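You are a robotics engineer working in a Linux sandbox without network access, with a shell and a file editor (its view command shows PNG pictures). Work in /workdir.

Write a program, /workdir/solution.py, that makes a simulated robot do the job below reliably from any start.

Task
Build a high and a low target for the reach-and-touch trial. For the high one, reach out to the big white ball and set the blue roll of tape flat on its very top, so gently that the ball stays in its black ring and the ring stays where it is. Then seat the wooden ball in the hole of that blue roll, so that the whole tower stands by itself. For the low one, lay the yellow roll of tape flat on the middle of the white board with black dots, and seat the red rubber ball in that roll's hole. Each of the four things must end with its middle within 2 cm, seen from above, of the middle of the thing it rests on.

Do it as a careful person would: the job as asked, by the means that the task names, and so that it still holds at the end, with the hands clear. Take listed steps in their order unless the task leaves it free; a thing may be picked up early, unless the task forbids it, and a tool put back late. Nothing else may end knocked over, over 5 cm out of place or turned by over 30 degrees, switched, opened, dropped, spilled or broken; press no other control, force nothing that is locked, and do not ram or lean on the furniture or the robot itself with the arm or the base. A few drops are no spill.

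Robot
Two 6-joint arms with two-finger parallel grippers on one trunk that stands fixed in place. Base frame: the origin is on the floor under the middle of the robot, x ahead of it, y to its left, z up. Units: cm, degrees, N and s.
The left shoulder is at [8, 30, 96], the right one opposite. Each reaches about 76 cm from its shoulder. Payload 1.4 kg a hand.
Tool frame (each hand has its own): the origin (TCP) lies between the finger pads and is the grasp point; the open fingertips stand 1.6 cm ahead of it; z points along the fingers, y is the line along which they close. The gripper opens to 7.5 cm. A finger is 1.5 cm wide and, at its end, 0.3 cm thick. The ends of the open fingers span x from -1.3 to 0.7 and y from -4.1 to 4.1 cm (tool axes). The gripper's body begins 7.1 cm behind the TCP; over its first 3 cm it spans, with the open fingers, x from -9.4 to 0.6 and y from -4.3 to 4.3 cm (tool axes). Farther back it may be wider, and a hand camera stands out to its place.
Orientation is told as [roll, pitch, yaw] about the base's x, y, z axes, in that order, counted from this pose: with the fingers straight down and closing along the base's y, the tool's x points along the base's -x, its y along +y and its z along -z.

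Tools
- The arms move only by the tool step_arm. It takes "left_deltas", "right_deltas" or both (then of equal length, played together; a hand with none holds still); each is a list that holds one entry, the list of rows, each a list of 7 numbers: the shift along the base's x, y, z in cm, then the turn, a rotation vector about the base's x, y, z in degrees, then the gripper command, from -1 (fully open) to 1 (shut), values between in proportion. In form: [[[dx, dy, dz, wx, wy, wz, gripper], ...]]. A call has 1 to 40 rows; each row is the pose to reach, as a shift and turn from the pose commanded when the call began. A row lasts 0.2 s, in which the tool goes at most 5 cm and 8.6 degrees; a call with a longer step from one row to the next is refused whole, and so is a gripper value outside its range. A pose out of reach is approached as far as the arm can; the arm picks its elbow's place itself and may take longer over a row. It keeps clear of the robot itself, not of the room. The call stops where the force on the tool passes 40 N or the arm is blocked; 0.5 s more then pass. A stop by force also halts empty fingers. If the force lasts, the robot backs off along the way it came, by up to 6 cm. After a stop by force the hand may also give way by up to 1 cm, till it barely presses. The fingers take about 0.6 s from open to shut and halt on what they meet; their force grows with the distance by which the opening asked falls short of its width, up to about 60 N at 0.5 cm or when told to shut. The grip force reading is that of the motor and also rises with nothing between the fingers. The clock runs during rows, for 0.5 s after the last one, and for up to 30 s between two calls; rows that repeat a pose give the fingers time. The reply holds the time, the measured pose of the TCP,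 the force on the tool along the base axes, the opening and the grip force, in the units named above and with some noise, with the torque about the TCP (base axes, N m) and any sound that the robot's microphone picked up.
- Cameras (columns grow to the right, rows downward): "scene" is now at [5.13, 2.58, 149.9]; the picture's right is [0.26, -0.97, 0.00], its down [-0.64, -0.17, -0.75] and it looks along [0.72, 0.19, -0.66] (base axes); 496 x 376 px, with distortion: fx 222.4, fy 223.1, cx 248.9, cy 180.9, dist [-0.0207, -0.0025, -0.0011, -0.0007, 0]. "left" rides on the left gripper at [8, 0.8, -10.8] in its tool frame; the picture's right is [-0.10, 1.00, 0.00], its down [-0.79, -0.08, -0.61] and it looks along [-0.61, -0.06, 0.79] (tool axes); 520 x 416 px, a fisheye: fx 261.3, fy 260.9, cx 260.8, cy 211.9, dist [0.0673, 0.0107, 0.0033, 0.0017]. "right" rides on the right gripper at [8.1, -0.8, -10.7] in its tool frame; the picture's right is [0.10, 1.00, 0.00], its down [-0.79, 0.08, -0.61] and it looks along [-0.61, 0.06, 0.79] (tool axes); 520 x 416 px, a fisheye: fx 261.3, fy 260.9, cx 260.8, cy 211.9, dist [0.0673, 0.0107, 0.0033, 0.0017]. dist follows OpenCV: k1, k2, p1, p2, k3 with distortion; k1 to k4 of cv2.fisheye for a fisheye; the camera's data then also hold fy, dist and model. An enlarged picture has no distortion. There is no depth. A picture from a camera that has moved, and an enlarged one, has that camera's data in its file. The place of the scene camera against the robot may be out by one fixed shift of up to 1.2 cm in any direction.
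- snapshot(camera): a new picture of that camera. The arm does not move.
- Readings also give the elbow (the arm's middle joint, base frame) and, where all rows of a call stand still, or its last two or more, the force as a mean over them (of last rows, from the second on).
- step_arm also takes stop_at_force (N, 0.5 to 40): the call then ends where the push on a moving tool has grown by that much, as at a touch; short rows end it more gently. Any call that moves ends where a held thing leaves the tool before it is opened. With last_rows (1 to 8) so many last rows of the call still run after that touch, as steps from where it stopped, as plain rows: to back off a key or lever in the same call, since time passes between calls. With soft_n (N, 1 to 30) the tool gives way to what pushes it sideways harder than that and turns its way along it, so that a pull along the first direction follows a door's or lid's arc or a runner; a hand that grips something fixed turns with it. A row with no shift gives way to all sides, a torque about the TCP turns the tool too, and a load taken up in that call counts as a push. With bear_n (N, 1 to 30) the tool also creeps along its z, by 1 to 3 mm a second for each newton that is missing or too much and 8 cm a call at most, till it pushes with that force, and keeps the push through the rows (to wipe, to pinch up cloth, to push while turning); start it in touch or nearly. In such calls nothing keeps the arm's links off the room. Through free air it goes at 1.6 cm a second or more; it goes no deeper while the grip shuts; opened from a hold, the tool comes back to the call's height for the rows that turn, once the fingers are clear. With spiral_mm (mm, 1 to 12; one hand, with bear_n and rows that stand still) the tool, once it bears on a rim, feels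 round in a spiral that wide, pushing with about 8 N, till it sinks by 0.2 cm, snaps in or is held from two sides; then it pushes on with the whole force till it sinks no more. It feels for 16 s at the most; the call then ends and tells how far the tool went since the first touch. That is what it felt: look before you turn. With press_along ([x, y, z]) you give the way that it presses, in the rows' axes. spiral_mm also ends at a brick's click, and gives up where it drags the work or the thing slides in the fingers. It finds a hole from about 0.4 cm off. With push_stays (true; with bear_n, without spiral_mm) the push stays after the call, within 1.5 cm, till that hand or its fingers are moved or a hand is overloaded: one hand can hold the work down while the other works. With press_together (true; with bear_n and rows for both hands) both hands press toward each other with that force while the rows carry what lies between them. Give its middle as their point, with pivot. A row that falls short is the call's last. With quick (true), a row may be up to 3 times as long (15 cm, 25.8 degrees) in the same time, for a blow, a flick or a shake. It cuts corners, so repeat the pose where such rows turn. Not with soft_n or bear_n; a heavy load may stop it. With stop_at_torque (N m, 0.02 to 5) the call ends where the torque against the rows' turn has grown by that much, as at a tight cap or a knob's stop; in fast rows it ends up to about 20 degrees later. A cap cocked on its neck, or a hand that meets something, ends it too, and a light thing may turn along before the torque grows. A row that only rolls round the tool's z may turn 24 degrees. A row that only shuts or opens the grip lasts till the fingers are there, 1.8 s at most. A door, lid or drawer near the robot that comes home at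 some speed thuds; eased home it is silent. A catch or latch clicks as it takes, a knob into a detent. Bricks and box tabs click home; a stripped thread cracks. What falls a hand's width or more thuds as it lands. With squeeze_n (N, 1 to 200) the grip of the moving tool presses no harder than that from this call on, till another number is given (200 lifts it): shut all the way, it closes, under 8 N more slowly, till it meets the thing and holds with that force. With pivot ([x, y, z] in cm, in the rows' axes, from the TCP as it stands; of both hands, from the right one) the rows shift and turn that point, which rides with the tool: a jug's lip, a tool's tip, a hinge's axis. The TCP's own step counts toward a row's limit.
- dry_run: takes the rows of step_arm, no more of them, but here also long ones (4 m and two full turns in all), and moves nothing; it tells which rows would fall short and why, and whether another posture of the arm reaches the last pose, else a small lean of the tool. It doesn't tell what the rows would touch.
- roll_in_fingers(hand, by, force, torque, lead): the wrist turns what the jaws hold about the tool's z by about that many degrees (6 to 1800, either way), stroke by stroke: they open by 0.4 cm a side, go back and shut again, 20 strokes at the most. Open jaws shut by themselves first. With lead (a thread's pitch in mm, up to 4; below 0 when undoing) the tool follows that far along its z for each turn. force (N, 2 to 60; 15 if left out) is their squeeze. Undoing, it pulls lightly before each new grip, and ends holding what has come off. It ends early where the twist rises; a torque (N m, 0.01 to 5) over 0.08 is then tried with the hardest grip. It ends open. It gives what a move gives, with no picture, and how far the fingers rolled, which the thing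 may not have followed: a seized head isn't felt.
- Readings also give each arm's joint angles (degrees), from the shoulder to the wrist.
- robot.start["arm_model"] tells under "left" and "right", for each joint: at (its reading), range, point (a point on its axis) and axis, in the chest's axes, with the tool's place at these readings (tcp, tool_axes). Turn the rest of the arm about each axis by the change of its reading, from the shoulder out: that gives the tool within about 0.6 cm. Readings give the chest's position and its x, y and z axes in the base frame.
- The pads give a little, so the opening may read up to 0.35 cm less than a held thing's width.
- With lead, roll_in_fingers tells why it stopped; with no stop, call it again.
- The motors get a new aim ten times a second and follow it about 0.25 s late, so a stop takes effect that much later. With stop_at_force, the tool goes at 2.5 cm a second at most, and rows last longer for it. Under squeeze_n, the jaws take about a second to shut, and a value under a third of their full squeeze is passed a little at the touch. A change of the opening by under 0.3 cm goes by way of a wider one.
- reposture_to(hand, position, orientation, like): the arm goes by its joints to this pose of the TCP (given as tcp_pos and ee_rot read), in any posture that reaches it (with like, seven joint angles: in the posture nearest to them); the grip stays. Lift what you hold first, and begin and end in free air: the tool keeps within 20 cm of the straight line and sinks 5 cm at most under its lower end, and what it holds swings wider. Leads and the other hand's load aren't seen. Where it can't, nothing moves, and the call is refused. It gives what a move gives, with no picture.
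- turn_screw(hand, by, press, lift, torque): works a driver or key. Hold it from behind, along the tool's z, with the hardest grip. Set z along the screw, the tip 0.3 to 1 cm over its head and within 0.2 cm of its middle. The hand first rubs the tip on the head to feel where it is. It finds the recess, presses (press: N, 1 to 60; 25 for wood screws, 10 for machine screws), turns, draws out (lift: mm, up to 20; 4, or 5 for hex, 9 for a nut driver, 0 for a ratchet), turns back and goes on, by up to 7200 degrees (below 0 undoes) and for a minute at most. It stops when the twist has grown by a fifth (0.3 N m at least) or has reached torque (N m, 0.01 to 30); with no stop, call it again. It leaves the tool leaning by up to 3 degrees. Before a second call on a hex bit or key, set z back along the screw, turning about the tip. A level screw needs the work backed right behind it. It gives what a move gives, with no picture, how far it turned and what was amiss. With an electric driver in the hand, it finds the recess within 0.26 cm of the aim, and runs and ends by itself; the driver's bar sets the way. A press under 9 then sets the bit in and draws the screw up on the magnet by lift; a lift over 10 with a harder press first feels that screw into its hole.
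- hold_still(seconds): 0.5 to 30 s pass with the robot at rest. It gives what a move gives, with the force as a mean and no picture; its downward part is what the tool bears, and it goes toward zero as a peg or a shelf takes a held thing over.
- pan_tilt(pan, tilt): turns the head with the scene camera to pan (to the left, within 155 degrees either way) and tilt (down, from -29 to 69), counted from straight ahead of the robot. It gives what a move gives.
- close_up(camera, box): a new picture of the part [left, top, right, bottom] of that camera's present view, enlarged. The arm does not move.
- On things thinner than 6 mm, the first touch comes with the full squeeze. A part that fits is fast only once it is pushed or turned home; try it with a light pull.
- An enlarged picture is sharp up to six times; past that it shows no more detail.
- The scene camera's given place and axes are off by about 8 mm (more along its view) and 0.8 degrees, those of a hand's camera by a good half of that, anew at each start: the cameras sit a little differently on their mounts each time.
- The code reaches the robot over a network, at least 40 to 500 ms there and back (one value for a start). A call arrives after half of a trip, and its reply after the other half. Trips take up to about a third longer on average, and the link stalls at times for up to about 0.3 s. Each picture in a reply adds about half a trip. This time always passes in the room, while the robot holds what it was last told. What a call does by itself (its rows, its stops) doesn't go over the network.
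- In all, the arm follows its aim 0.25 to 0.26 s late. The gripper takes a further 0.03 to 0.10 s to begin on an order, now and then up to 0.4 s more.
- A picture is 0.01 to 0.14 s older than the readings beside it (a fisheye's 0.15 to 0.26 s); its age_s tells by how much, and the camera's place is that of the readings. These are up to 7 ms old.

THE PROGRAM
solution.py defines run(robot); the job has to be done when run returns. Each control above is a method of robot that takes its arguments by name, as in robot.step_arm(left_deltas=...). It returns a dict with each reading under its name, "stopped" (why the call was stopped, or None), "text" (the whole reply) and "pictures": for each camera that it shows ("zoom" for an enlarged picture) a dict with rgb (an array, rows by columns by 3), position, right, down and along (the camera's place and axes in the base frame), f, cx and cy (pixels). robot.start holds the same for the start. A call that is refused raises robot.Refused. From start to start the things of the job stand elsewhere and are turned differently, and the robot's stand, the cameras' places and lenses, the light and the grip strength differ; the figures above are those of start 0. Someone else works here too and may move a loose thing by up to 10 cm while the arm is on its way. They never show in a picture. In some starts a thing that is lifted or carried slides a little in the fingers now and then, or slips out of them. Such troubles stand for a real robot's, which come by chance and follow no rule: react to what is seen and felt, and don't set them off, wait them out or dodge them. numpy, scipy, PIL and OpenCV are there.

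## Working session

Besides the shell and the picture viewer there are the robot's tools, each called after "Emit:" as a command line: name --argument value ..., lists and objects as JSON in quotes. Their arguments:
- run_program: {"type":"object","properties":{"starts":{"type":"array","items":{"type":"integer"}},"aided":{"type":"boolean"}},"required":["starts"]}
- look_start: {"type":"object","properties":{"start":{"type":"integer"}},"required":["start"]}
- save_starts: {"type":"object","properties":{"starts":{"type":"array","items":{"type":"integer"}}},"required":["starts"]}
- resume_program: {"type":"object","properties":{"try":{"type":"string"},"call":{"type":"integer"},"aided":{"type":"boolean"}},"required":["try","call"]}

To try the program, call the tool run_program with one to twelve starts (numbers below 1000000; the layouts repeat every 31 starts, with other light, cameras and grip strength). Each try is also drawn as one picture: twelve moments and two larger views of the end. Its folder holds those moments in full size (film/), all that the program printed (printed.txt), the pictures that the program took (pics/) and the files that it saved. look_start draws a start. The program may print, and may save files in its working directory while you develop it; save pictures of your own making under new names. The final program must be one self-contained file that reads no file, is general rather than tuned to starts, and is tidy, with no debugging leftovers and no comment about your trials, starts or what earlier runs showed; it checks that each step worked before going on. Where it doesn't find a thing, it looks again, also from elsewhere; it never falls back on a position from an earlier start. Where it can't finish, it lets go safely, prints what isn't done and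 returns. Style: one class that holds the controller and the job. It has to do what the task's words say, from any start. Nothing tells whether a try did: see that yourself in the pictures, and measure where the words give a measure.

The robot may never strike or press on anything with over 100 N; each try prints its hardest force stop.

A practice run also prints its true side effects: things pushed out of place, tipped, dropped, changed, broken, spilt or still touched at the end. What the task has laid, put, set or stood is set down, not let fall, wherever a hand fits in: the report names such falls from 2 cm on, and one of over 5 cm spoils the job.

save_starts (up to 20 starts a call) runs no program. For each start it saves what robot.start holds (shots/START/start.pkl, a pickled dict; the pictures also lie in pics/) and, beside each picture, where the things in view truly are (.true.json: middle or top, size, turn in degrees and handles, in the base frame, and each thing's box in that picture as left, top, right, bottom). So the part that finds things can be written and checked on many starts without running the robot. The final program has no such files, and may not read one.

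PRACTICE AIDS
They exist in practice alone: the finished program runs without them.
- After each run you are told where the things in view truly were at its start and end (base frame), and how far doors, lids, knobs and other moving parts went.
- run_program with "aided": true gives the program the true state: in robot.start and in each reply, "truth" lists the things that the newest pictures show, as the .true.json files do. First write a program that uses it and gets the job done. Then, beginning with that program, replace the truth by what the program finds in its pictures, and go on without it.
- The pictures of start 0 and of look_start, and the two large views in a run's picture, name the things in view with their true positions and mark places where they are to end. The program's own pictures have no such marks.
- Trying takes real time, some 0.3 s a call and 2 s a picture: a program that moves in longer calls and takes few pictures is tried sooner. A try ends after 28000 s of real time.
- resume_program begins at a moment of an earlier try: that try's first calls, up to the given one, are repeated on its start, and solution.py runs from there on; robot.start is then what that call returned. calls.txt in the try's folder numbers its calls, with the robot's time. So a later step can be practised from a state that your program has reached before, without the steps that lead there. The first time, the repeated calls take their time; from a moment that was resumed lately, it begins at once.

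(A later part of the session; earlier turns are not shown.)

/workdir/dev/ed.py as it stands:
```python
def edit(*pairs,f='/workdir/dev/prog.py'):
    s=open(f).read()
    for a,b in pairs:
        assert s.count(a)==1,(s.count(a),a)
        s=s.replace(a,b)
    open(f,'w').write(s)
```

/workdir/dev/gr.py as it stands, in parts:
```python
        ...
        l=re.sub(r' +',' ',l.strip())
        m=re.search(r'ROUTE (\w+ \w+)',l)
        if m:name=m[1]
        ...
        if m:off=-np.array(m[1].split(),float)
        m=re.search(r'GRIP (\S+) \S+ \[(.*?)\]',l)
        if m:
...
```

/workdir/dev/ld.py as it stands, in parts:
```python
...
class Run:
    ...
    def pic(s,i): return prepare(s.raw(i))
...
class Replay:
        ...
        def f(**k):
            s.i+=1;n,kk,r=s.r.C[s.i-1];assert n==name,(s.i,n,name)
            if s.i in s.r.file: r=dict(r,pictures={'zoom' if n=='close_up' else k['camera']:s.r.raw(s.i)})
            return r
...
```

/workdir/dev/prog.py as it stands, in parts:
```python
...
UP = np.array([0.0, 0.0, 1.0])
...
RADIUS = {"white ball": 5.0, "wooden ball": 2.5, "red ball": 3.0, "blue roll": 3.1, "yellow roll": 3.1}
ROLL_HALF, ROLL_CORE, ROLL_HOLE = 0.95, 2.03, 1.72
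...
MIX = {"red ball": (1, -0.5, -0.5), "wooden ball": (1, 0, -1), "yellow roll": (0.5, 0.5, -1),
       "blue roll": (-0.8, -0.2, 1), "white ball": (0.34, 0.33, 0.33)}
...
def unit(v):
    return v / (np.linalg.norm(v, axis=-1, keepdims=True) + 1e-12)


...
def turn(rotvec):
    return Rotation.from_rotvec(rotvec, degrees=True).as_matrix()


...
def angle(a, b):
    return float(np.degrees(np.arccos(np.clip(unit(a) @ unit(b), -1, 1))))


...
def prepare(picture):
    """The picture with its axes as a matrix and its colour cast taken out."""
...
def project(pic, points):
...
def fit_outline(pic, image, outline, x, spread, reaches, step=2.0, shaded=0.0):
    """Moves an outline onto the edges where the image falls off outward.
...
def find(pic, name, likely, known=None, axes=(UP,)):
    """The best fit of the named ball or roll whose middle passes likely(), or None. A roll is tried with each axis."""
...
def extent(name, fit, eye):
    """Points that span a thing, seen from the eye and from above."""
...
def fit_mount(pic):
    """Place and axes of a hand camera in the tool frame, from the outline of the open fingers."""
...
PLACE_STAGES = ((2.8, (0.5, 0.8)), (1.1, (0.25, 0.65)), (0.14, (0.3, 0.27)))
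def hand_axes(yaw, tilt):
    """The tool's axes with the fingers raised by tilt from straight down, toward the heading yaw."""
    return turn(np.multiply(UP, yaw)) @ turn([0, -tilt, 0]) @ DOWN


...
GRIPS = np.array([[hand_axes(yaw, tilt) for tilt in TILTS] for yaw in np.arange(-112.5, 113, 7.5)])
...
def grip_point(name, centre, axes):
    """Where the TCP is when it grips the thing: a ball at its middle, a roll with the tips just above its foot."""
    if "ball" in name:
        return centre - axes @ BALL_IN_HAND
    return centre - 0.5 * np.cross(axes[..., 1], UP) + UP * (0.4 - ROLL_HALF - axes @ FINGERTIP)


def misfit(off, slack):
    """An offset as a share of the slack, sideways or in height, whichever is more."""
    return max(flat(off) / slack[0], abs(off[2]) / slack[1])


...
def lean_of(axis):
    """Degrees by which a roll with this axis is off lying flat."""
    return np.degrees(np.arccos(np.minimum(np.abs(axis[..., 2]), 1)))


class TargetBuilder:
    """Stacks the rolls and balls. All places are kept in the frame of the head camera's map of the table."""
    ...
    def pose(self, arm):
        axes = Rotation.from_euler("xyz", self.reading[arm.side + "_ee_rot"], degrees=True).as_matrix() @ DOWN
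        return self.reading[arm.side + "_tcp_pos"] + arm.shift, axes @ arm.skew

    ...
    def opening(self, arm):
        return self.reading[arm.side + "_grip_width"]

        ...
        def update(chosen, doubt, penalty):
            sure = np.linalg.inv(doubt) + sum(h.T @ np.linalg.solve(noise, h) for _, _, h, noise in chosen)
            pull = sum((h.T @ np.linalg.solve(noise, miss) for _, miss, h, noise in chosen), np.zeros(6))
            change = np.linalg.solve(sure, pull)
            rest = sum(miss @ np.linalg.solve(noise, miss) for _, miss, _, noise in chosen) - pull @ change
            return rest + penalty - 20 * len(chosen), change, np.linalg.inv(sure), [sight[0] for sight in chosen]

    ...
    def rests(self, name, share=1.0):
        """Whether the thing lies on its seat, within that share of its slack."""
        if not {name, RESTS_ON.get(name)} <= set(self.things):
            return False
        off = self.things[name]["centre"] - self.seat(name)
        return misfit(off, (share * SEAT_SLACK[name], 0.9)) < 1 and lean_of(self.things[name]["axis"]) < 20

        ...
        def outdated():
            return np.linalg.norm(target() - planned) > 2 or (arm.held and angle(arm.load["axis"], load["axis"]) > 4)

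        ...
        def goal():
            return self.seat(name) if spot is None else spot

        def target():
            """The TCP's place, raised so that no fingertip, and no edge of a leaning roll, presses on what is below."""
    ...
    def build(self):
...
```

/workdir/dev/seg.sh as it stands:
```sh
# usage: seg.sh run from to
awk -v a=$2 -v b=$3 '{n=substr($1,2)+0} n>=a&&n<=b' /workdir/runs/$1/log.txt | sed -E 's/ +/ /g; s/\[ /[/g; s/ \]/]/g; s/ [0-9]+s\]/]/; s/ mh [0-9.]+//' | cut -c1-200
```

View /workdir/pics/a.png

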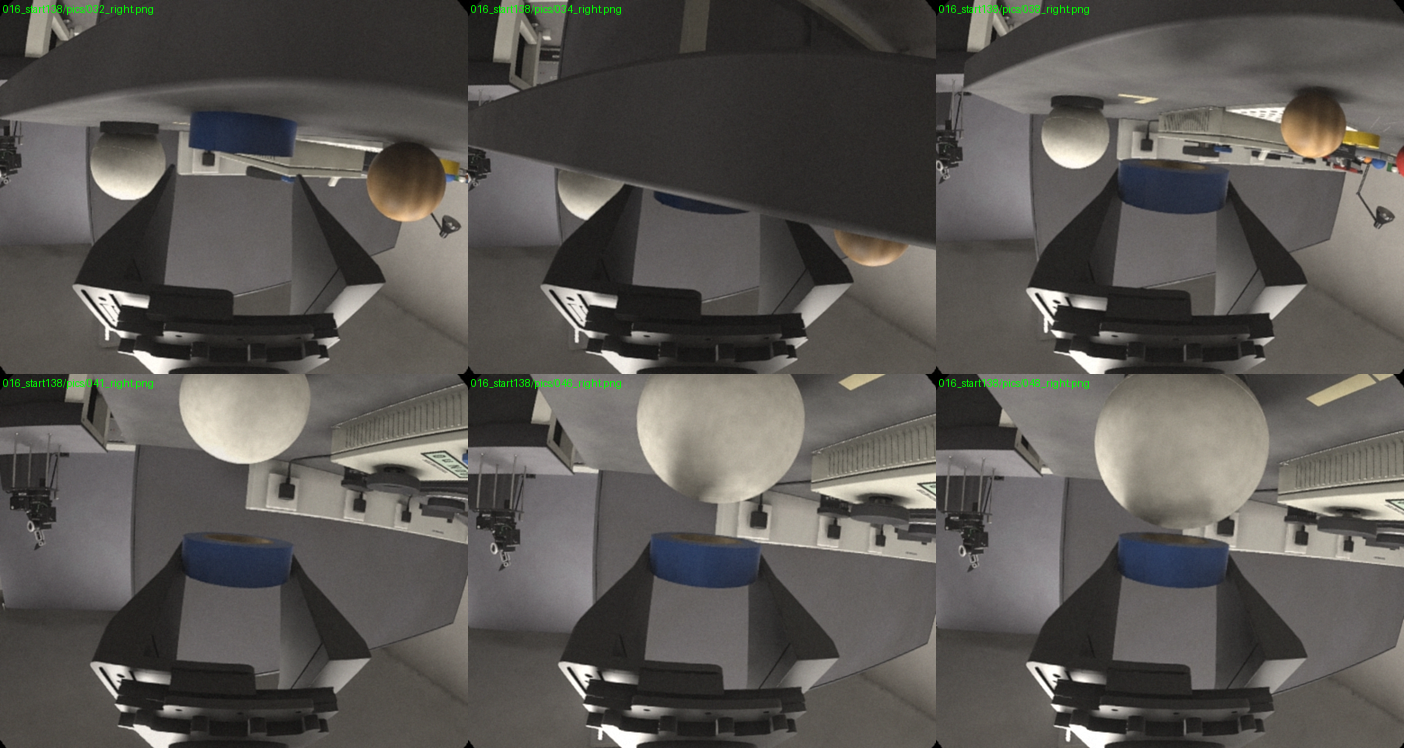

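```bash
cd /workdir/dev; cat > t1.py <<'E'
from ld import *
import prog,sys
d=sys.argv[1];want=[int(a) for a in sys.argv[2:]];ims=[]
class B(TargetBuilder):
    def look(s,arm,focus=None):
        r=super().look(arm,focus);i=s.robot.i
        if i in want:
            p=s.robot.r.pic(i);p.update(arm.mount);f=arm.load;print(i,f['centre'],np.degrees(np.arctan2(*-f['axis'][::2])),f.get('hit'),arm.mount_hit)
            a=p['rgb'][155:255,190:340,::-1]*1.8;b=np.dstack([p['img'][155:255,190:340]@np.float32(MIX[arm.held])*3+40]*3)
            a,b=(cv2.resize(np.clip(x,0,255).astype(np.uint8),None,fx=3,fy=3) for x in (a,b))
            for q in project(p,extent(arm.held,f,p['position'])): cv2.circle(b,tuple(int(v) for v in (q+.5-[190,155])*3),2,(0,0,255),-1)
            ims.append(np.vstack([a,b]))
        if i>=max(want): raise Stop
        return r
try: B(Replay(d)).build()
except Stop: pass
cv2.imwrite('/workdir/pics/a.png',np.hstack(ims))
E
python3 t1.py 016_start138 31 33 39; cd ..; grep -h -o "tilt [0-9.]* side [-0-9.]* hit [0-9.]*" runs/01[0-6]*/log.txt | awk '{k=int($2/5+.5)*5; n[k]++; s[k]+=$6; if($6<0.8)b[k]++} END{for(k in n) print k,n[k],s[k]/n[k],b[k]+0}' | sort -n
```

```text
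31 [0.31 0.   0.67] 64.77890033272217 None 0.9054054054054054
33 [0.14 0.   0.34] 58.27882587572616 0.6052631578947368 0.9054054054054054
39 [0.3  0.01 0.52] 64.29533291725589 0.6447368421052632 0.9054054054054054
20 39 0.983333 0
25 36 0.985556 0
30 96 0.964167 1
35 53 0.971132 0
40 17 0.985882 0
45 22 0.964545 0
50 30 0.810333 16
55 151 0.851325 57
60 146 0.770616 75
65 46 0.588696 44
70 5 0.768 3
```

View /workdir/pics/a.png

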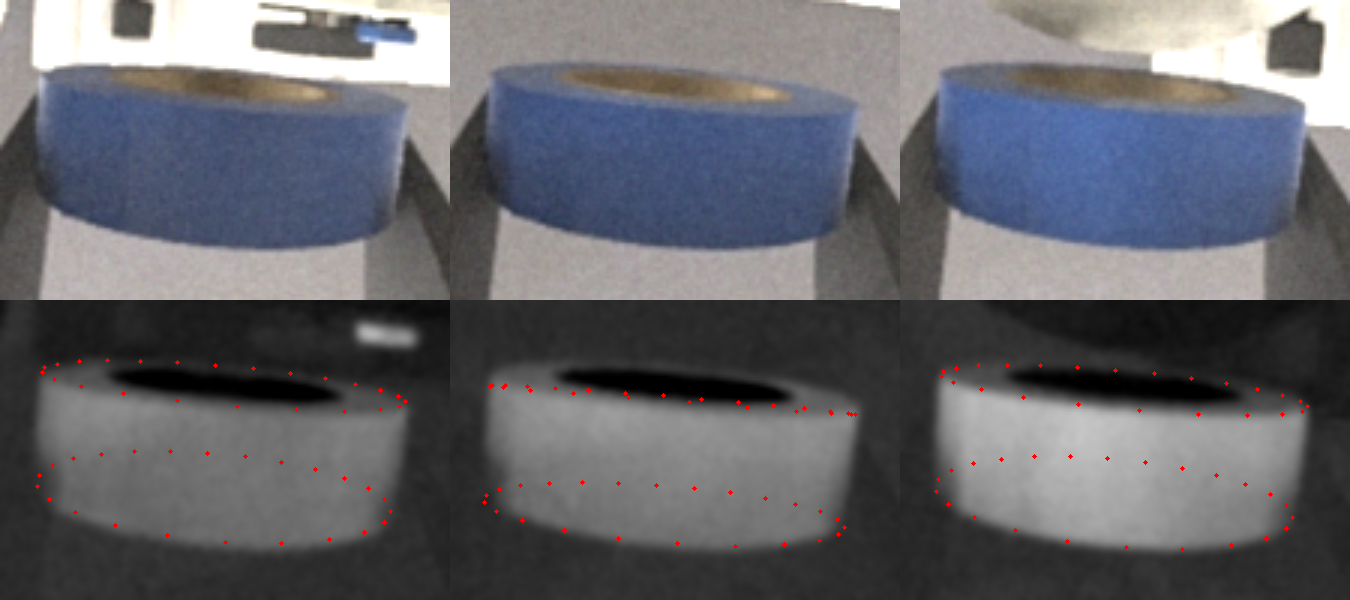

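```bash
cd /workdir/dev; cat > e.py <<'E'
from ed import edit
edit(
("""        wall = spokes @ view > radius
        parts = []
        for side in (1, -1):
            face = side * view @ axis > ROLL_HALF
            e = spokes[wall != face]
            parts.append((radius * e + side * ROLL_HALF * axis, np.cross(axis, e), e + side * axis))
            if side * view @ axis - ROLL_HALF > 0.25 * np.linalg.norm(view):
                e = spokes[::2]
                parts.append((ROLL_CORE * e + side * ROLL_HALF * axis, np.cross(axis, e), -e))
        level = view - axis * (view @ axis)
""","""        level = view - axis * (view @ axis)
        near = spokes @ unit(level)
        parts = []
        for side in (1, -1):
            slant = (side * view @ axis - ROLL_HALF) / np.linalg.norm(view)
            # On a face seen at a grazing angle, the strip of tape behind the core is too thin to show.
            grazed = 0 < slant < 0.2
            e = spokes[((spokes @ view > radius) != (slant > 0)) & ~(grazed & (near < -0.7))]
            parts.append((radius * e + side * ROLL_HALF * axis, np.cross(axis, e), e + side * axis))
            if slant > 0:
                e = spokes[near > 0.55] if grazed else spokes[::2]
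                parts.append((ROLL_CORE * e + side * ROLL_HALF * axis, np.cross(axis, e), grazed * side * axis - e))
"""))
E
python3 e.py
cat > mkloads.py <<'E'
from ld import *
import sys
sys.path.insert(0,'old');import prog_ctx3 as O,prog_ctx4a as P
from multiprocessing import Pool
def job(d):
    res=[]
    class B((P if d>='015' else O).TargetBuilder):
        def look(s,arm,focus=None):
            if arm.held and 'roll' in arm.held:
                if 'hit' not in arm.load and not (res and res[-1][2] is arm.load): res.append((d,arm.held,arm.load,dict(arm.mount),[]))
                res[-1][4].append(s.robot.i+1)
            return super().look(arm,focus)
        def attempt(s,step,*a,**k):
            try: step(*a,**k)
            except RuntimeError: pass
    try: B(Replay(d)).build()
    except BaseException as e: pass
    return res
if __name__=='__main__':
    ds=sorted(os.path.basename(x) for x in glob.glob('/workdir/runs/01[0156]*'))
    R=sum(Pool(2).map(job,ds,1),[]);pickle.dump(R,open('loads.pkl','wb'));print(len(R))
E
time timeout 570 python3 mkloads.py
```

```text
real	9m30.013s
user	0m0.761s
sys	0m0.147s
```

```bash
cd /workdir/dev; pgrep -af mkloads.py | grep -v pgrep | head -3; cat > mkloads.py <<'E'
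from ld import *
import sys,re
def job(d):
    r=Replay(d);b=TargetBuilder(r);arms={a.side:a for a in b.arms};res=[];n=dict(left=0,right=0)
    for l in open(r.r.d+'/log.txt'):
        l=re.sub(r' +',' ',l.strip())
        if not l.startswith('['): continue
        i=int(l[1:].split()[0])
        if m:=re.search(r'ROUTE (\w+ \w+)',l): name=m[1]
        if m:=re.search(r'HOME None .* tilt (\S+)',l): tilt=float(m[1])
        if m:=re.search(r'look (\w+) tcp',l):
            arm=arms[m[1]]
            if 'load' in l:
                if 'roll' in name: res[-1][4].append(i)
            elif arm.mount_hit<.85 and n[m[1]]<4:
                n[m[1]]+=1;p,a,h=fit_mount(dict(r.r.pic(i),**arm.given_mount))
                if h>arm.mount_hit: arm.mount,arm.mount_hit=dict(position=p,axes=a),h
        if (m:=re.search(r'GRIP (\S+)',l)) and float(m[1])<7 and 'roll' in name:
            A=hand_axes(0,tilt);res.append((d,name,dict(centre=-grip_point(name,0*UP,A)@A,axis=UP@A),dict(arm.mount),[]))
    return res
ds=sorted(os.path.basename(x) for x in glob.glob('/workdir/runs/01[0156]*'))
R=sum(map(job,ds),[]);pickle.dump(R,open('loads.pkl','wb'));print(len(R))
E
time timeout 300 python3 mkloads.py
cat > t7.py <<'E'
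from ld import *
import sys,prog
sys.path.insert(0,'old');import prog_ctx4a as P
R=pickle.load(open('loads.pkl','rb'));tl=lambda f:np.degrees(np.arctan2(*-f['axis'][::2]));rows=[]
for d,name,load0,mount,calls in R:
    if tl(load0)<42: continue
    r=Run(d);out=[];pics=[dict(r.pic(i),**mount) for i in calls[:6]]
    for M in (P,prog):
        load=load0;v=[]
        for p in pics:
            f=M.find(p,name,lambda c,s:np.linalg.norm(c)<3*s,load,[load['axis']]);load=f or load
            v.append([tl(load)-tl(load0),f['hit'] if f else 0,*load['centre'][::2]])
        v=np.array(v);out+=[np.median(v[:,0]),np.ptp(v[:,0]),np.median(v[:,1]),np.ptp(v[:,2:],axis=0).max()]
    rows.append([tl(load0)]+out)
    if out[6]<.75 or out[5]>2 or abs(out[4])>2.5: print(d,calls[0],np.array(rows[-1]))
rows=np.array(rows)
for t in np.unique(rows[:,0].round()):
    a=rows[rows[:,0].round()==t];print(len(a),a.mean(0),a[:,[1,5]].std(0))
E
time timeout 250 python3 t7.py
```

```text
86
015_start122 141 [60.   -4.73  1.61  1.    0.4  -4.85  1.29  1.    0.32]
015_start122 190 [60.   -4.01  0.33  1.    0.02 -4.01  0.33  1.    0.02]
015_start125 119 [65.   -1.73  3.17  0.71  0.15 -3.75  2.95  0.82  0.16]
016_start128 34 [70.    0.57  1.8   0.79  0.27 -0.16  9.05  0.89  0.6 ]
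real	0m25.602s
user	0m20.113s
sys	0m2.471s
Traceback (most recent call last):
  File "/workdir/dev/t7.py", line 13, in <module>
    v=np.array(v);out+=[np.median(v[:,0]),np.ptp(v[:,0]),np.median(v[:,1]),np.ptp(v[:,2:],axis=0).max()]
                                  ~^^^^^
IndexError: too many indices for array: array is 1-dimensional, but 2 were indexed

real	0m38.019s
user	0m35.155s
sys	0m0.763s
```

```bash
cd /workdir/dev; sed -i 's/if tl(load0)<42:/if tl(load0)<42 or not calls:/' t7.py; timeout 250 python3 t7.py; python3 t1.py 016_start128 34 36 38 2>&1 | tail -3; cd ..; sh dev/seg.sh 016_start130 36 75 | grep -v -e "wooden ball \[.*ax" -e "red ball \[.*ax" -e "yellow roll \[.*ax" -e "board \[.*ax"| sed 's/skew \[[^]]*\] //' | cut -c1-165; python3 -c "
import pickle;C=pickle.load(open('runs/016_start130/calls.pkl','rb'));print(C[62][2]['stopped'],C[62][2]['right_grip_width'],C[62][2]['right_tcp_pos'],C[61][2]['right_tcp_pos'])"
```

```text
015_start122 141 [60.   -4.73  1.61  1.    0.4  -4.85  1.29  1.    0.32]
015_start122 190 [60.   -4.01  0.33  1.    0.02 -4.01  0.33  1.    0.02]
015_start125 119 [65.   -1.73  3.17  0.71  0.15 -3.75  2.95  0.82  0.16]
016_start128 34 [70.    0.57  1.8   0.79  0.27 -0.16  9.05  0.89  0.6 ]
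016_start136 64 [50.   -4.03  4.26  0.93  0.08 -3.59  0.31  0.95  0.02]
016_start138 31 [65.   -6.69  6.99  0.59  0.39 -0.14  6.45  0.9   0.42]
016_start138 96 [65.   -6.05  4.85  0.59  0.18  0.34  6.61  0.9   0.41]
016_start138 285 [65.   -6.37  6.35  0.6   0.22  0.24  6.17  0.93  0.5 ]
016_start138 406 [65.   -6.58  6.03  0.57  0.2  -0.13  6.56  0.9   0.48]
4 [45.    0.87  1.86  0.89  0.11  0.01  0.47  0.98  0.06] [2.89 0.48]
11 [50.    2.76  0.63  0.73  0.09 -0.31  0.28  0.94  0.04] [2.43 1.13]
11 [55.   -0.06  0.49  0.97  0.08 -0.07  0.5   0.97  0.08] [0.78 0.8 ]
16 [60.   -0.71  0.75  0.96  0.08 -0.72  0.69  0.96  0.07] [1.57 1.59]
5 [65.   -5.48  5.48  0.61  0.23 -0.69  5.75  0.89  0.39] [1.89 1.54]
1 [70.    0.57  1.8   0.79  0.27 -0.16  9.05  0.89  0.6 ] [0. 0.]
34 [0.42 0.03 0.59] 69.82209965389227 0.9 0.972972972972973
36 [0.41 0.01 0.61] 70.18226878418633 0.8875 0.972972972972973
38 [0.41 0.01 0.61] 70.22620324770817 0.925 0.972972972972973
[36] TRUE blue roll [62.3 -22.3 101.4] moved [14.6 -5.2 9.3]
[37] look right tcp [61.89 -22.45 101.29] shift [-0.33 -0.09 -0.51] w 6.08 load [0.24 0.01 0.87] tilt 51.1 side -0.1 hit 0.88
[37] wh[-0.01 -0.02 0.02]0.81
[38] TRUE blue roll [65.5 -22.2 98.8] moved [3.2 0.1 -2.6]
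[38] reach [65.07 -22.36 98.68] err [0.04 0.04 0.08] [0.13 -0.27 -0.1] calls 1
[39] look right tcp [65.11 -22.38 98.76] shift [-0.32 -0.15 -0.51] w 6.08 load [0.23 0.01 0.87] tilt 51.1 side -0.1 hit 0.86
[39] wh[-0. 0.02 -0.]0.68
[40] TRUE blue roll [65.7 -22.3 97.] moved [0.2 -0.1 -1.8]
[40] reach [65.4 -22.3 96.97] err [-0.11 0. -0.08] [-0.17 0.1 0.13] calls 1
[41] look right tcp [65.33 -22.38 96.9] shift [-0.28 -0.24 -0.5] w 6.08 load [0.23 0.01 0.88] tilt 51.0 side -0.0 hit 0.89
[41] wh[-0.03 0.06 -0.01]0.68
[42] TRUE blue roll [66.1 -22.3 96.] moved [0.4 0. -1.]
[42] reach [65.55 -22.21 96.01] err [0.08 0.03 -0.04] [-0.09 0.02 -0.14] calls 1
[43] look right tcp [65.65 -22.3 95.97] shift [-0.27 -0.37 -0.49] w 6.08 load [0.23 0.02 0.89] tilt 50.9 side 0.0 hit 0.87
[43] wh[-0.02 0.12 -0.]0.70
[43] HOMED True [-0.09 0.21 -0.09]
[44] TRUE blue roll [66.1 -22.3 95.9] moved [0. 0. -0.1]
[44] GRIP 7.44 0.0 [65.76 -22.31 96.24]
[55] SURVEY level 84.26 missing set()
[55] blue roll [66.18 -22.47 95.11] ax [0. -0.05] hit 0.97 ('err', array([0.22, 0.1 , -0.05])) ('seat off', array([0.04, -0.3 , 0.]))
[55] white ball [66.14 -22.17 89.46] ax [0. 0.] hit 0.70 ('err', array([0.28, 0.1 , 0.])) 
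[55] ROUTE blue roll right yaw 15 tilt 50 spot None cpu 0.1
[55] HOME None -> blue roll yaw 15 tilt 50 [65.7 -22.6 95.99] q [6.59 43.67 44.86 29.7 4.08 4.76] room 1.4
[57] look right tcp [62.08 -23.86 102.36] shift [-0.35 -0.56 -0.36] w 7.44 
[57] bl[0. 0.01 -0.]1.00
[58] reach [65.15 -22.67 98.78] err [-0.03 0. 0.01] [-0.32 0.15 0.08] calls 1
[59] look right tcp [65.15 -22.7 98.75] shift [-0.31 -0.59 -0.4] w 7.44 
[59] bl[-0.01 0.01 0.01]1.00
[60] reach [65.69 -22.59 96.] err [-0.01 0.02 0.01] [-0.13 -0.35 -0.16] calls 1
[61] look right tcp [65.72 -22.61 96.03] shift [-0.27 -0.64 -0.38] w 7.44 
[61] bl[0.01 0.03 -0.08]0.79 wh[-0.06 -0.02 0.08]0.67
[61] HOMED True [-0.02 0.05 -0.12]
[62] TRUE white ball [66. -22. 90.3] moved [0. 0. 0.1]
[62] GRIP 6.14 17.9 [65.75 -22.62 95.91]
[63] TRUE blue roll [65.9 -22.2 95.9] moved [-0.2 0.1 0.]
[63] TRUE white ball [66. -22. 90.2] moved [0. 0. -0.1]
[63] REPLY stopped in row 10 (right hand): the held thing left the tool; the commanded pose is now the measured one {'stopped in row 10 (right hand)': 'the held thin
[63] TROUBLE the blue roll slipped out of the fingers
[73] SURVEY level 84.26 missing set()
[73] blue roll [66.06 -22.36 95.11] ax [-0.02 -0.03] hit 0.98 ('err', array([0.31, 0.11, -0.05])) ('seat off', array([-0.09, -0.18, 0.]))
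[73] white ball [66.16 -22.17 89.46] ax [0. 0.] hit 0.70 ('err', array([0.3 , 0.09, -0.])) 
[73] ROUTE wooden ball right yaw 38 tilt 30 spot None cpu 0.1
[73] HOME None -> wooden ball yaw 38 tilt 30 [39.8 -7.46 86.97] q [34.83 19.19 95.01 24.02 -1.05 1.55] room 6.4
[75] look right tcp [38.84 -8.32 92.83] shift [-0.41 -0.36 -0.62] w 7.5 
[75] wo[0.01 -0.02 0.02]1.00 re[-0.01 0.15 -0.]0.81 ye[-0.02 0.11 -0.05]0.94 bo[0.05 -0.03 -0.02]1.00
stopped in row 10 (right hand): the held thing left the tool; the commanded pose is now the measured one 4.06 [64.77, -22.19, 100.07] [66.02, -21.98, 96.29]
```

View /workdir/pics/a.png

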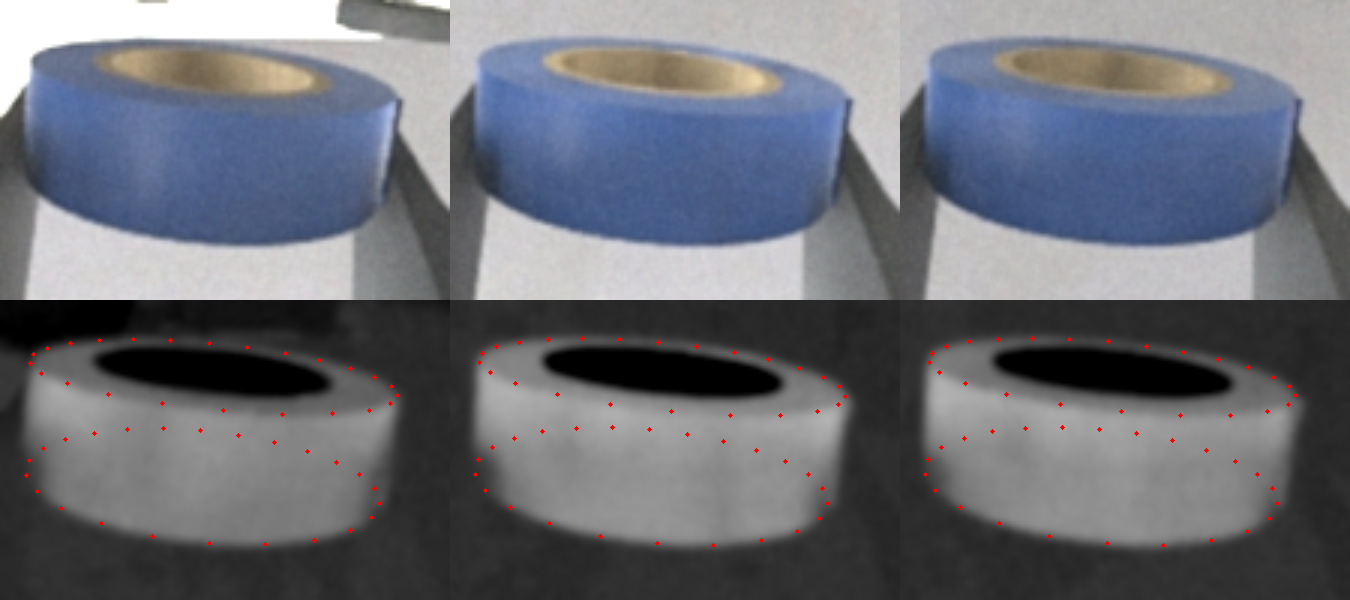

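```bash
cd /workdir/dev; cat > e.py <<'E'
from ed import edit
edit(
("def fit_roll(pic, name, guess, axis, lean=10.0):\n",
 "def fit_roll(pic, name, guess, axis, search=0.25):\n    \"\"\"Fits a roll's rims, core and sides, at first looking for each edge within that share of its radius.\"\"\"\n"),
("def fit_ball(pic, name, guess):\n","def fit_ball(pic, name, guess):\n    \"\"\"Fits a ball's outline, from a guess of its middle.\"\"\"\n"),
("""    size = pic["f"] * radius / np.linalg.norm(guess - eye)
    x, seen, hit = fit_outline(pic, pic["img"] @ np.float32(MIX[name]), outline, np.zeros(5),
                               np.array([5, 5, 5, lean, lean]), (max(2, size // 4), max(2, size // 7), 4, 2.5, 2))
""","""    reach = search * pic["f"] * radius / np.linalg.norm(guess - eye)
    x, seen, hit = fit_outline(pic, pic["img"] @ np.float32(MIX[name]), outline, np.zeros(5),
                               np.array([5, 5, 5, 10, 10]), (max(2, reach // 1), max(2, reach // 1.75), 4, 2.5, 2))
"""),
("""    if known:
        guess = known["centre"]
        fit = fit_ball(pic, name, guess) if "ball" in name else fit_roll(pic, name, guess, known["axis"])
        fits.append(dict(fit, favour=0.15))
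""","""    if known and "ball" in name:
        fits = [dict(fit_ball(pic, name, known["centre"]), favour=0.15)]
    elif known:
        fits = [dict(fit_roll(pic, name, known["centre"], known["axis"], search), favour=0.15)
                for search in (0.07, 0.25)]
"""),
("self.things, self.failed_poses = {}, []","self.things, self.fallen, self.failed_poses = {}, set(), []"),
("""            name, arm.held = arm.held, None
""","""            name, arm.held = arm.held, None
            self.fallen.add(name)
"""),
("""                self.things[name] = dict(centre=goal(), axis=UP)
""","""                self.things[name] = dict(centre=goal(), axis=UP)
                self.fallen.discard(name)
"""),
("""            if not self.rests(roll, (0.95""","""            if roll in self.fallen or not self.rests(roll, (0.95"""),
("elif not loaded and ball in self.things","elif (ball in self.fallen or not loaded) and ball in self.things"),
("((2.8, (0.5, 0.8)), (1.1, (0.25, 0.65)), (0.14, (0.3, 0.27)))","((2.8, (0.5, 0.8)), (1.3, (0.15, 0.7)), (0.14, (0.27, 0.27)))"),
("""        for height, slack in stages:
            for _ in range(4):
""","""        for top, slack in stages:
            for height in top * 0.85 ** np.arange(4):
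"""),
("""                off = misfit(target() + height * slant - self.pose(arm)[0], slack)
                if off < 1:
                    break
            if off > (2.2 if focus else 6):
""","""                off = target() + height * slant - self.pose(arm)[0]
                if misfit(off, slack) < 1:
                    break
            if misfit(off, np.add(slack, 0.35 if focus else 1.4)) > 1:
"""),
("def home_in(self, arm, focus, target, axes, stages):","def home_in(self, arm, focus, target, axes, stages, turn_slack=4):"),
("""            return np.linalg.norm(target() - planned) > 2 or (arm.held and angle(arm.load["axis"], load["axis"]) > 4)
""","""            turned = arm.held and angle(arm.load["axis"], load["axis"]) > turn_slack
            return turned or np.linalg.norm(target() - planned) > 2
"""),
("""        for _ in range(6):
            lean = lean_of(GRIPS""","""        for turn_slack in (4, 4, 6, 8, 10, 12):
            lean = lean_of(GRIPS"""),
("target, axes, PLACE_STAGES):","target, axes, PLACE_STAGES, turn_slack):"),
)
E
python3 e.py; timeout 250 python3 t7.py; cd ..; grep -n "does not see" runs/016_start138/log.txt | cut -c1-80; grep ROUTE runs/016_start138/log.txt | cut -c1-100
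```

```text
015_start122 141 [60.   -4.73  1.61  1.    0.4  -4.85  1.29  1.    0.32]
015_start122 190 [60.   -4.01  0.33  1.    0.02 -4.02  0.52  1.    0.03]
015_start125 119 [65.   -1.73  3.17  0.71  0.15 -3.77  2.97  0.86  0.17]
016_start128 34 [70.    0.57  1.8   0.79  0.27 -0.19  9.04  0.89  0.6 ]
016_start136 64 [50.   -4.03  4.26  0.93  0.08 -3.59  0.28  0.95  0.02]
4 [45.    0.87  1.86  0.89  0.11  0.03  0.48  0.98  0.06] [2.89 0.49]
11 [50.    2.76  0.63  0.73  0.09 -0.31  0.28  0.94  0.04] [2.43 1.13]
11 [55.   -0.06  0.49  0.97  0.08 -0.06  0.48  0.98  0.08] [0.78 0.8 ]
16 [60.   -0.71  0.75  0.96  0.08 -0.72  0.71  0.96  0.07] [1.57 1.59]
5 [65.   -5.48  5.48  0.61  0.23 -0.63  1.27  0.9   0.13] [1.89 1.59]
1 [70.    0.57  1.8   0.79  0.27 -0.19  9.04  0.89  0.6 ] [0. 0.]
423:[226 377s] TROUBLE the right hand does not see the blue roll
457:[257 413s] TROUBLE the right hand does not see the blue roll
601:[347 551s] TROUBLE the right hand does not see the blue roll
635:[378 592s] TROUBLE the right hand does not see the blue roll
[22 35s] ROUTE blue roll right yaw 22 tilt 65 spot None cpu 0.1
[87 142s] ROUTE blue roll right yaw 22 tilt 65 spot None cpu 0.1
[214 355s] ROUTE blue roll right yaw 15 tilt 65 spot None cpu 0.1
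[220 369s] ROUTE blue roll right yaw 45 tilt 60 spot None cpu 0.1
[245 391s] ROUTE blue roll right yaw 15 tilt 65 spot None cpu 0.1
[251 405s] ROUTE blue roll right yaw 30 tilt 60 spot None cpu 0.1
[276 426s] ROUTE blue roll right yaw 15 tilt 65 spot None cpu 0.1
[335 529s] ROUTE blue roll right yaw 15 tilt 65 spot None cpu 0.1
[341 543s] ROUTE blue roll right yaw 38 tilt 60 spot None cpu 0.1
[366 565s] ROUTE blue roll right yaw 15 tilt 65 spot None cpu 0.1
[372 581s] ROUTE blue roll right yaw 38 tilt 65 spot None cpu 1.9
[397 607s] ROUTE blue roll right yaw 15 tilt 65 spot None cpu 0.1
[462 722s] ROUTE yellow roll left yaw -22 tilt 25 spot None cpu 0.1
[491 771s] ROUTE red ball left yaw -7 tilt 30 spot None cpu 0.1
```

```bash
cd /workdir; sh dev/seg.sh 016_start138 214 226 | grep -v -e "wooden ball \[.*ax" -e "red ball \[.*ax" -e "yellow roll \[.*ax" -e "board \[.*ax"| sed 's/skew \[[^]]*\] //' | cut -c1-150; sh dev/seg.sh 016_start128 33 50 | grep -o "^\[[0-9]*\]\|load.*" | paste -sd' ' | sed -E 's/(\[[0-9]+\] )+(\[[0-9]+\] load)/\n\2/g'; cd dev; python3 ld.py 016_start138 4 0.66 216 218 220 222
```

```text
[214] SURVEY level 85.42 missing set()
[214] blue roll [60.18 -17.94 86.37] ax [-0. 0.] hit 0.94 ('err', array([0.05, -0.04, 0.05])) 
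[214] white ball [72.22 -16.52 90.62] ax [0. 0.] hit 0.99 ('err', array([0.09, -0.01, 0.])) 
[214] ROUTE blue roll right yaw 15 tilt 65 spot None cpu 0.1
[214] HOME None -> blue roll yaw 15 tilt 65 [59.7 -18.07 87.] q [11.68 33.19 100.35 -30.38 1.96 -1.77] room 2.8
[216] look right tcp [54.73 -19.37 92.87] shift [0.57 0.34 1.1] w 7.5 
[216] bl[0.07 -0. -0.]1.00 wh[-0.42 -0.08 -0.01]0.61
[217] reach [59.22 -18.19 89.8] err [0.03 0.07 0.04] [0.02 -0.06 -0.26] calls 1
[218] look right tcp [59.31 -18.21 89.83] shift [0.64 0.26 1.09] w 7.5 
[218] bl[-0.02 0.01 0.]0.96
[219] reach [59.75 -18.06 87.] err [0.14 -0.03 0.26] [0.17 -0.33 -0.05] calls 1
[220] look right tcp [59.89 -18.09 87.25] shift [0.64 0.26 1.09] w 7.5 STRAY {'blue roll'} 
[220] bl[10.45 1.09 3.5]0.78
[220] HOMED False [10.31 1.12 3.24]
[220] ROUTE blue roll right yaw 45 tilt 60 spot None cpu 0.1
[220] HOME None -> blue roll yaw 45 tilt 60 [70.32 -17.19 90.59] q [4.31 58.78 38.37 17.78 32.72 20.94] room -3.0
[222] look right tcp [67.32 -20.42 96.55] shift [0.79 0.29 1.03] w 7.5 
[222] ye[-0.42 3.29 -0.51]0.82 wh[-0. -0.04 0.01]0.72
[224] look right tcp [67.15 -20.38 101.11] shift [0.79 0.31 0.92] w 7.5 
[224] ye[-0.28 2.06 -0.4]0.74 wh[-0.01 0.03 -0.01]0.77 bo[0.05 -0.23 0.04]1.00
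[226] look right tcp [62.95 -24.64 102.46] shift [0.87 0.28 0.94] w 7.5 
[226] ye[-0.14 2.41 -0.52]0.88 wh[-0.01 -0.03 -0.02]0.94
[226] TROUBLE the right hand does not see the blue roll

[34] load [0.37 0.04 0.68] tilt 70.6 side -0.1 hit 0.79 
[36] load [0.42 0.01 0.62] tilt 70.6 side -0.2 hit 0.89 
[38] load [0.4 0. 0.65] tilt 70.7 side -0.2 hit 0.92 
[40] load [0.59 0. 0.58] tilt 69.3 side -0.4 hit 0.67 
[42] load [0.64 0.02 0.51] tilt 68.9 side -0.2 hit 0.57 [42] [42] [43] [43]
```

View /workdir/pics/a.png

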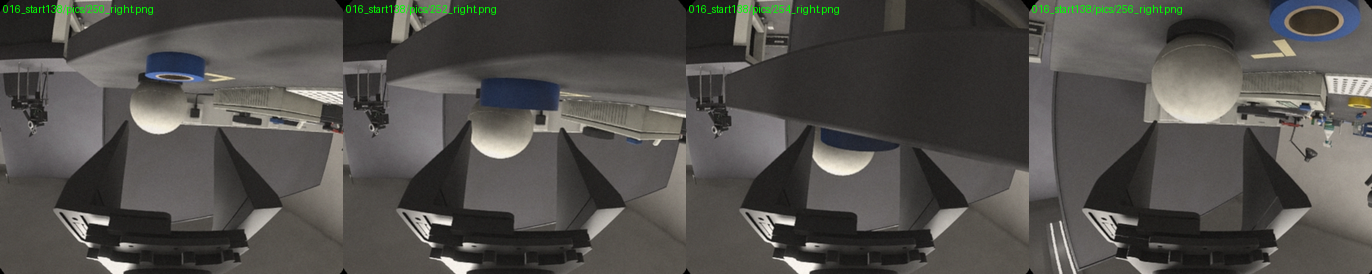

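```bash
cd /workdir; cat > dev/t8.py <<'E'
import sys,re,collections
A=collections.Counter();U=collections.defaultdict(list)
for d in sys.argv[1:]:
    L=[re.sub(r' +',' ',l.strip()) for l in open(d+'/log.txt')];foc=None
    for i,l in enumerate(L):
        if m:=re.search(r'HOME (.*?) -> (.*?) yaw .*? \[(.*?)\]',l): held,foc,z=m[1],m[2],float(m[3].split()[2]);st=None
        if m:=re.search(r'reach \[(.*?)\]',l): h=float(m[1].split()[2])-z;st=2 if h>2 else 1 if h>.65 else 0
        if 'HOMED' in l or 'TROUBLE' in l: foc=None
        if ' look ' in l and foc not in(None,'None') and st is not None:
            k=(held!='None',foc,st);A[k]+=1
            if ' '+foc[:2]+'[' not in L[i+1]: U[k].append(d[5:].replace('start','')+l.split()[0])
for k in sorted(A):
    if U[k]: print(k,A[k],len(U[k]),U[k][:7])
E
python3 dev/t8.py runs/01[0-3]* runs/01[56]*; cd dev; cat > t9.py <<'E'
from ld import *
R=pickle.load(open('loads.pkl','rb'));tl=lambda f:np.degrees(np.arctan2(*-f['axis'][::2]))
for d,name,load,mount,calls in R:
    if d=='016_start128' and name=='blue roll':
        r=Run(d)
        for i in calls:
            f=find(dict(r.pic(i),**mount),name,lambda c,s:np.linalg.norm(c)<3*s,load,[load['axis']]);load=f or load;print(i,f and (f['centre'],tl(f),f['hit']))
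E
python3 t9.py
```

```text
(False, 'blue roll', 0) 89 5 ['016_128[31', '016_138[28', '016_138[93', '016_138[282', '016_138[403']
(False, 'yellow roll', 0) 48 6 ['011_107[87', '011_111[92', '011_114[86', '012_115[161', '012_116[183', '016_138[468']
(False, 'yellow roll', 2) 53 2 ['011_111[90', '012_116[181']
(True, 'board', 0) 37 14 ['010_1[101', '010_11[101', '010_12[101', '010_2[133', '011_108[207', '011_109[100', '011_111[103']
(True, 'board', 1) 39 4 ['010_11[99', '011_107[96', '011_111[101', '013_118[180']
34 (array([0.42, 0.03, 0.59]), np.float64(69.81340683231963), 0.9)
36 (array([0.41, 0.01, 0.61]), np.float64(70.18786692236218), 0.8875)
38 (array([0.41, 0.01, 0.61]), np.float64(70.22129630358205), 0.925)
40 (array([-0.17, -0.11,  0.89]), np.float64(61.18002798817727), 0.65)
42 (array([-0.19, -0.12,  0.97]), np.float64(61.87600351006392), 0.675)
```

```bash
cd /workdir/dev; python3 t1.py 016_start128 38 40 42 2>&1 | tail -3
```

```text
38 [0.41 0.01 0.61] 70.22129480175808 0.925 0.972972972972973
40 [-0.17 -0.11  0.89] 61.18002546323879 0.65 0.972972972972973
42 [-0.19 -0.12  0.97] 61.87600387429078 0.675 0.972972972972973
```

View /workdir/pics/a.png

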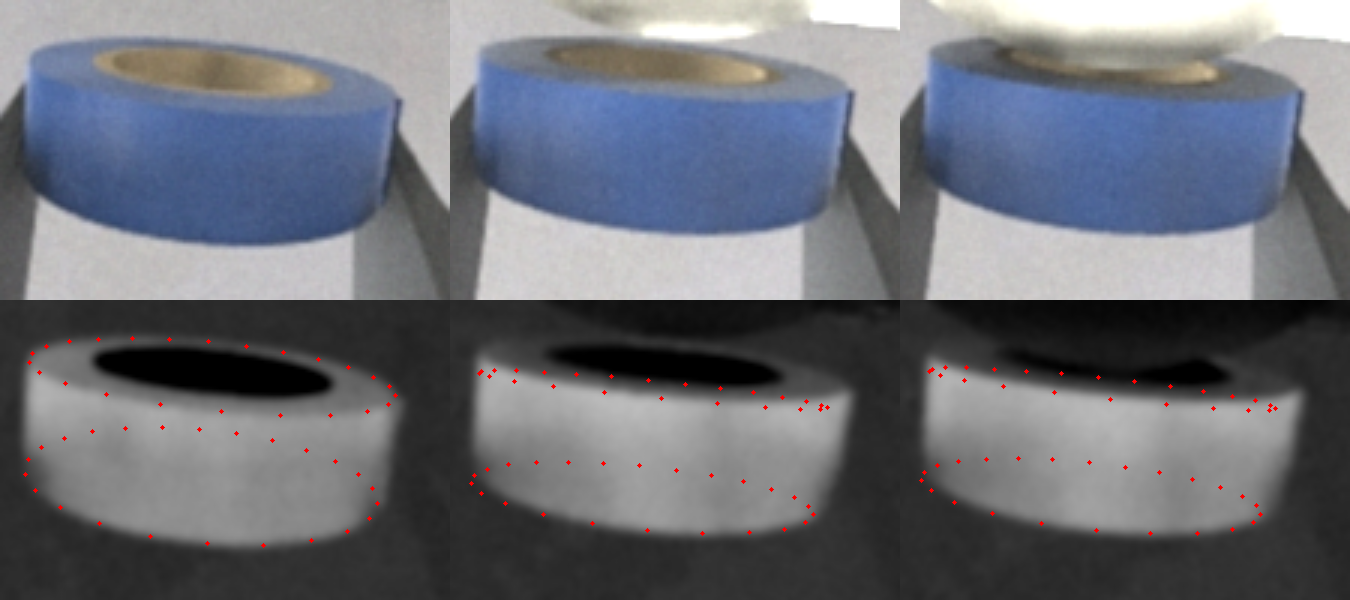

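```bash
cd /workdir/dev; cat > e.py <<'E'
from ed import edit
edit(
('''def fit_roll(pic, name, guess, axis, search=0.25):
    """Fits a roll's rims, core and sides, at first looking for each edge within that share of its radius."""
''','''def fit_roll(pic, name, guess, axis, search=0.25, dark_underside=False):
    """Fits a roll's rims, core and sides, at first looking for each edge within search times its radius."""
'''),
("""            # On a face seen at a grazing""","""            if dark_underside and side < 0:
                slant = 0
            # On a face seen at a grazing"""),
("""        fits = [dict(fit_roll(pic, name, known["centre"], known["axis"], search), favour=0.15)
                for search in (0.07, 0.25)]
""","""        from_below = (pic["position"] - known["centre"]) @ known["axis"] < -ROLL_HALF
        fits = [dict(fit_roll(pic, name, known["centre"], known["axis"], *manner), favour=0.15)
                for manner in product((0.07, 0.25), {False, from_below})]
"""),
("""        pic.update(position=tcp + axes @ arm.mount["position"], axes=axes @ arm.mount["axes"])
""","""        pic.update(position=tcp + axes @ arm.mount["position"], axes=axes @ arm.mount["axes"])
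        if pic["position"][2] < self.level - 0.2:
            return False
"""),
("""        seen = {name: fit for name, fit in seen.items() if fit and fit.get("hit", 1) > (0.3 if name == focus else 0.5)}
""","""        least_hit = dict.fromkeys(seen, 0.5)
        if seen.get(focus):
            least_hit[focus] = 0.3 if np.linalg.norm(seen[focus]["centre"] - self.things[focus]["centre"]) < 3 else 0.7
        seen = {name: fit for name, fit in seen.items() if fit and fit.get("hit", 1) > least_hit[name]}
"""),
("""                self.look(arm, focus)
                if outdated():
                    return False
""","""                seen = self.look(arm, focus)
                if outdated() or (arm.held and focus in RADIUS and not seen and top > 1):
                    return False
"""),
("""        Returns False if the focus has moved, or the load has turned, so much that a new plan is needed.
""","""        Returns False if a new plan is needed: the focus has moved or is lost from sight, or the load has turned.
"""),
)
E
python3 e.py; python3 t9.py; timeout 250 python3 t7.py; awk 'length>120{print FILENAME": "FNR}' prog.py
```

```text
34 (array([0.42, 0.03, 0.59]), np.float64(69.81340683231963), 0.9)
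36 (array([0.41, 0.01, 0.61]), np.float64(70.18786692236218), 0.8875)
38 (array([0.41, 0.01, 0.61]), np.float64(70.22129630358205), 0.925)
40 (array([0.67, 0.02, 0.5 ]), np.float64(69.44232096671196), 0.9264705882352942)
42 (array([0.66, 0.02, 0.51]), np.float64(69.40659482665076), 0.9117647058823529)
015_start122 141 [60.   -4.73  1.61  1.    0.4  -4.85  1.29  1.    0.32]
015_start122 190 [60.   -4.01  0.33  1.    0.02 -4.02  0.52  1.    0.03]
015_start125 119 [65.   -1.73  3.17  0.71  0.15 -0.95  3.64  0.88  0.27]
016_start136 64 [50.   -4.03  4.26  0.93  0.08 -3.59  0.28  0.95  0.02]
4 [45.    0.87  1.86  0.89  0.11  0.03  0.48  0.98  0.06] [2.89 0.49]
11 [50.    2.76  0.63  0.73  0.09 -0.31  0.28  0.94  0.04] [2.43 1.13]
11 [55.   -0.06  0.49  0.97  0.08 -0.06  0.48  0.98  0.08] [0.78 0.8 ]
16 [60.   -0.71  0.75  0.96  0.08 -0.72  0.71  0.96  0.07] [1.57 1.59]
5 [65.   -5.48  5.48  0.61  0.23 -0.03  1.25  0.91  0.11] [1.89 0.53]
1 [70.    0.57  1.8   0.79  0.27 -0.19  0.81  0.91  0.26] [0. 0.]
```

```bash
cd /workdir/dev; cat > e.py <<'E'
from ed import edit
edit(
("""        if pic["position"][2] < self.level - 0.2:
            return False
""",""),
("""        tcp, axes = self.pose(arm)
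        pic.update(position=tcp + axes @ arm.mount""","""        pic.update(position=tcp + axes @ arm.mount"""),
("""        pic = prepare(self.robot.snapshot(camera=arm.side)["pictures"][arm.side])
        if arm.mount_hit < 0.85 and self.opening(arm) > 7.4:
            position, axes, hit = fit_mount(dict(pic, **arm.given_mount))
            if hit > arm.mount_hit:
                arm.mount, arm.mount_hit = dict(position=position, axes=axes), hit
""","""        tcp, axes = self.pose(arm)
        if (tcp + axes @ arm.mount["position"])[2] < self.level - 0.2:
            return False  # The table's edge is in the way.
        pic = prepare(self.robot.snapshot(camera=arm.side)["pictures"][arm.side])
        if arm.mount_hit < 0.85 and self.opening(arm) > 7.4:
            mount, hit = fit_mount(dict(pic, **arm.given_mount))
            if hit > arm.mount_hit:
                arm.mount, arm.mount_hit = mount, hit
"""),
("    return eye + axes @ x[:3], axes @ turn(x[3:]), hit","    return dict(position=eye + axes @ x[:3], axes=axes @ turn(x[3:])), hit"),
)
E
python3 e.py; cd ..; f(){ sh dev/seg.sh $1 $2 $3 | grep -v -e "red ball \[.*ax" -e "yellow roll \[.*ax" -e "board \[.*ax"| sed 's/skew \[[^]]*\] //; s/tilt -180.0 side 0.0//' | cut -c1-150; }; f 016_start134 68 77; grep -n "TRUE blue roll" runs/016_start136/log.txt | tail -5 | tr -s ' '; grep "blue roll.*seat off" runs/016_start136/log.txt | tr -s ' ' | cut -c1-160
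```

```text
[68] look right tcp [69.96 -21.33 101.5] shift [-0.34 0.46 -0.16] w 4.88 load [-0.13 0.01 0.18]  hit 0.91
[68] bl[-0.01 0.02 0.01]0.95
[69] TRUE wooden ball [71. -22. 100.2] moved [0.6 0. -1.]
[69] reach [70.45 -21.23 100.16] err [0.1 -0.08 0.3] [-0.09 -0.1 -0.24] calls 1
[70] look right tcp [70.61 -21.33 100.56] shift [-0.28 0.43 -0.05] w 4.88 load [-0.15 0. 0.19]  hit 0.77
[70] bl[-0.06 0.02 -0.07]0.62
[71] TRUE wooden ball [71.3 -22. 98.9] moved [0.3 0. -1.3]
[71] reach [70.78 -21.14 99.11] err [0.09 0.1 0.18] [-0.05 -0.25 -0.04] calls 1
[72] look right tcp [70.87 -21.17 99.19] shift [-0.29 0.3 -0.16] w 4.88 load [-0.1 -0. 0.15]  hit 0.59
[72] bl[0.01 0.12 0.1]0.83
[72] HOMED True [-0.21 0.11 -0.08]
[73] TRUE blue roll [71.3 -21.9 95.9] moved [0.3 0. 0.]
[73] TRUE wooden ball [71.4 -21.9 98.6] moved [0.1 0.1 -0.3]
[73] GRIP 7.51 0.1 [71.05 -21.26 99.34]
78:[67 113s] TRUE blue roll [ 65.5 -17.2 99. ] moved [ 3.2 0.6 -3. ]
82:[69 116s] TRUE blue roll [ 65.8 -17.2 97.2] moved [ 0.3 0. -1.8]
86:[71 118s] TRUE blue roll [ 65.9 -17.3 96. ] moved [ 0.1 -0.1 -1.2]
91:[73 120s] TRUE blue roll [ 65.9 -17.3 95.9] moved [ 0. 0. -0.1]
133:[102 174s] TRUE blue roll [ 66. -17.4 95.9] moved [ 0.1 -0.1 0. ]
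[55 86s] blue roll [ 64.78 -17.19 96.06] ax [-0.06 -0. ] hit 0.99 ('err', array([-0.17, -0.16, -0.05])) ('seat off', array([-0.31, -0.03, 0. ]))
[84 132s] blue roll [ 65.05 -17.42 96.06] ax [-0.01 -0.05] hit 0.98 ('err', array([-0.11, -0.09, -0.05])) ('seat off', array([-0.05, -0.27, 0. ]))
[113 186s] blue roll [ 65.06 -17.53 96.06] ax [-0.02 -0.06] hit 0.50 ('err', array([-0.2 , -0.11, -0.05])) ('seat off', array([-0.02, -0.4 , 0. ]))
[141 233s] blue roll [ 65.01 -17.53 96.06] ax [-0.02 -0.06] hit 0.50 ('err', array([-0.24, -0.11, -0.05])) ('seat off', array([-0.06, -0.4 , 0. ]))
[168 280s] blue roll [ 65.01 -17.53 96.06] ax [-0.02 -0.06] hit 0.50 ('err', array([-0.24, -0.1 , -0.05])) ('seat off', array([-0.06, -0.4 , 0. ]))
```

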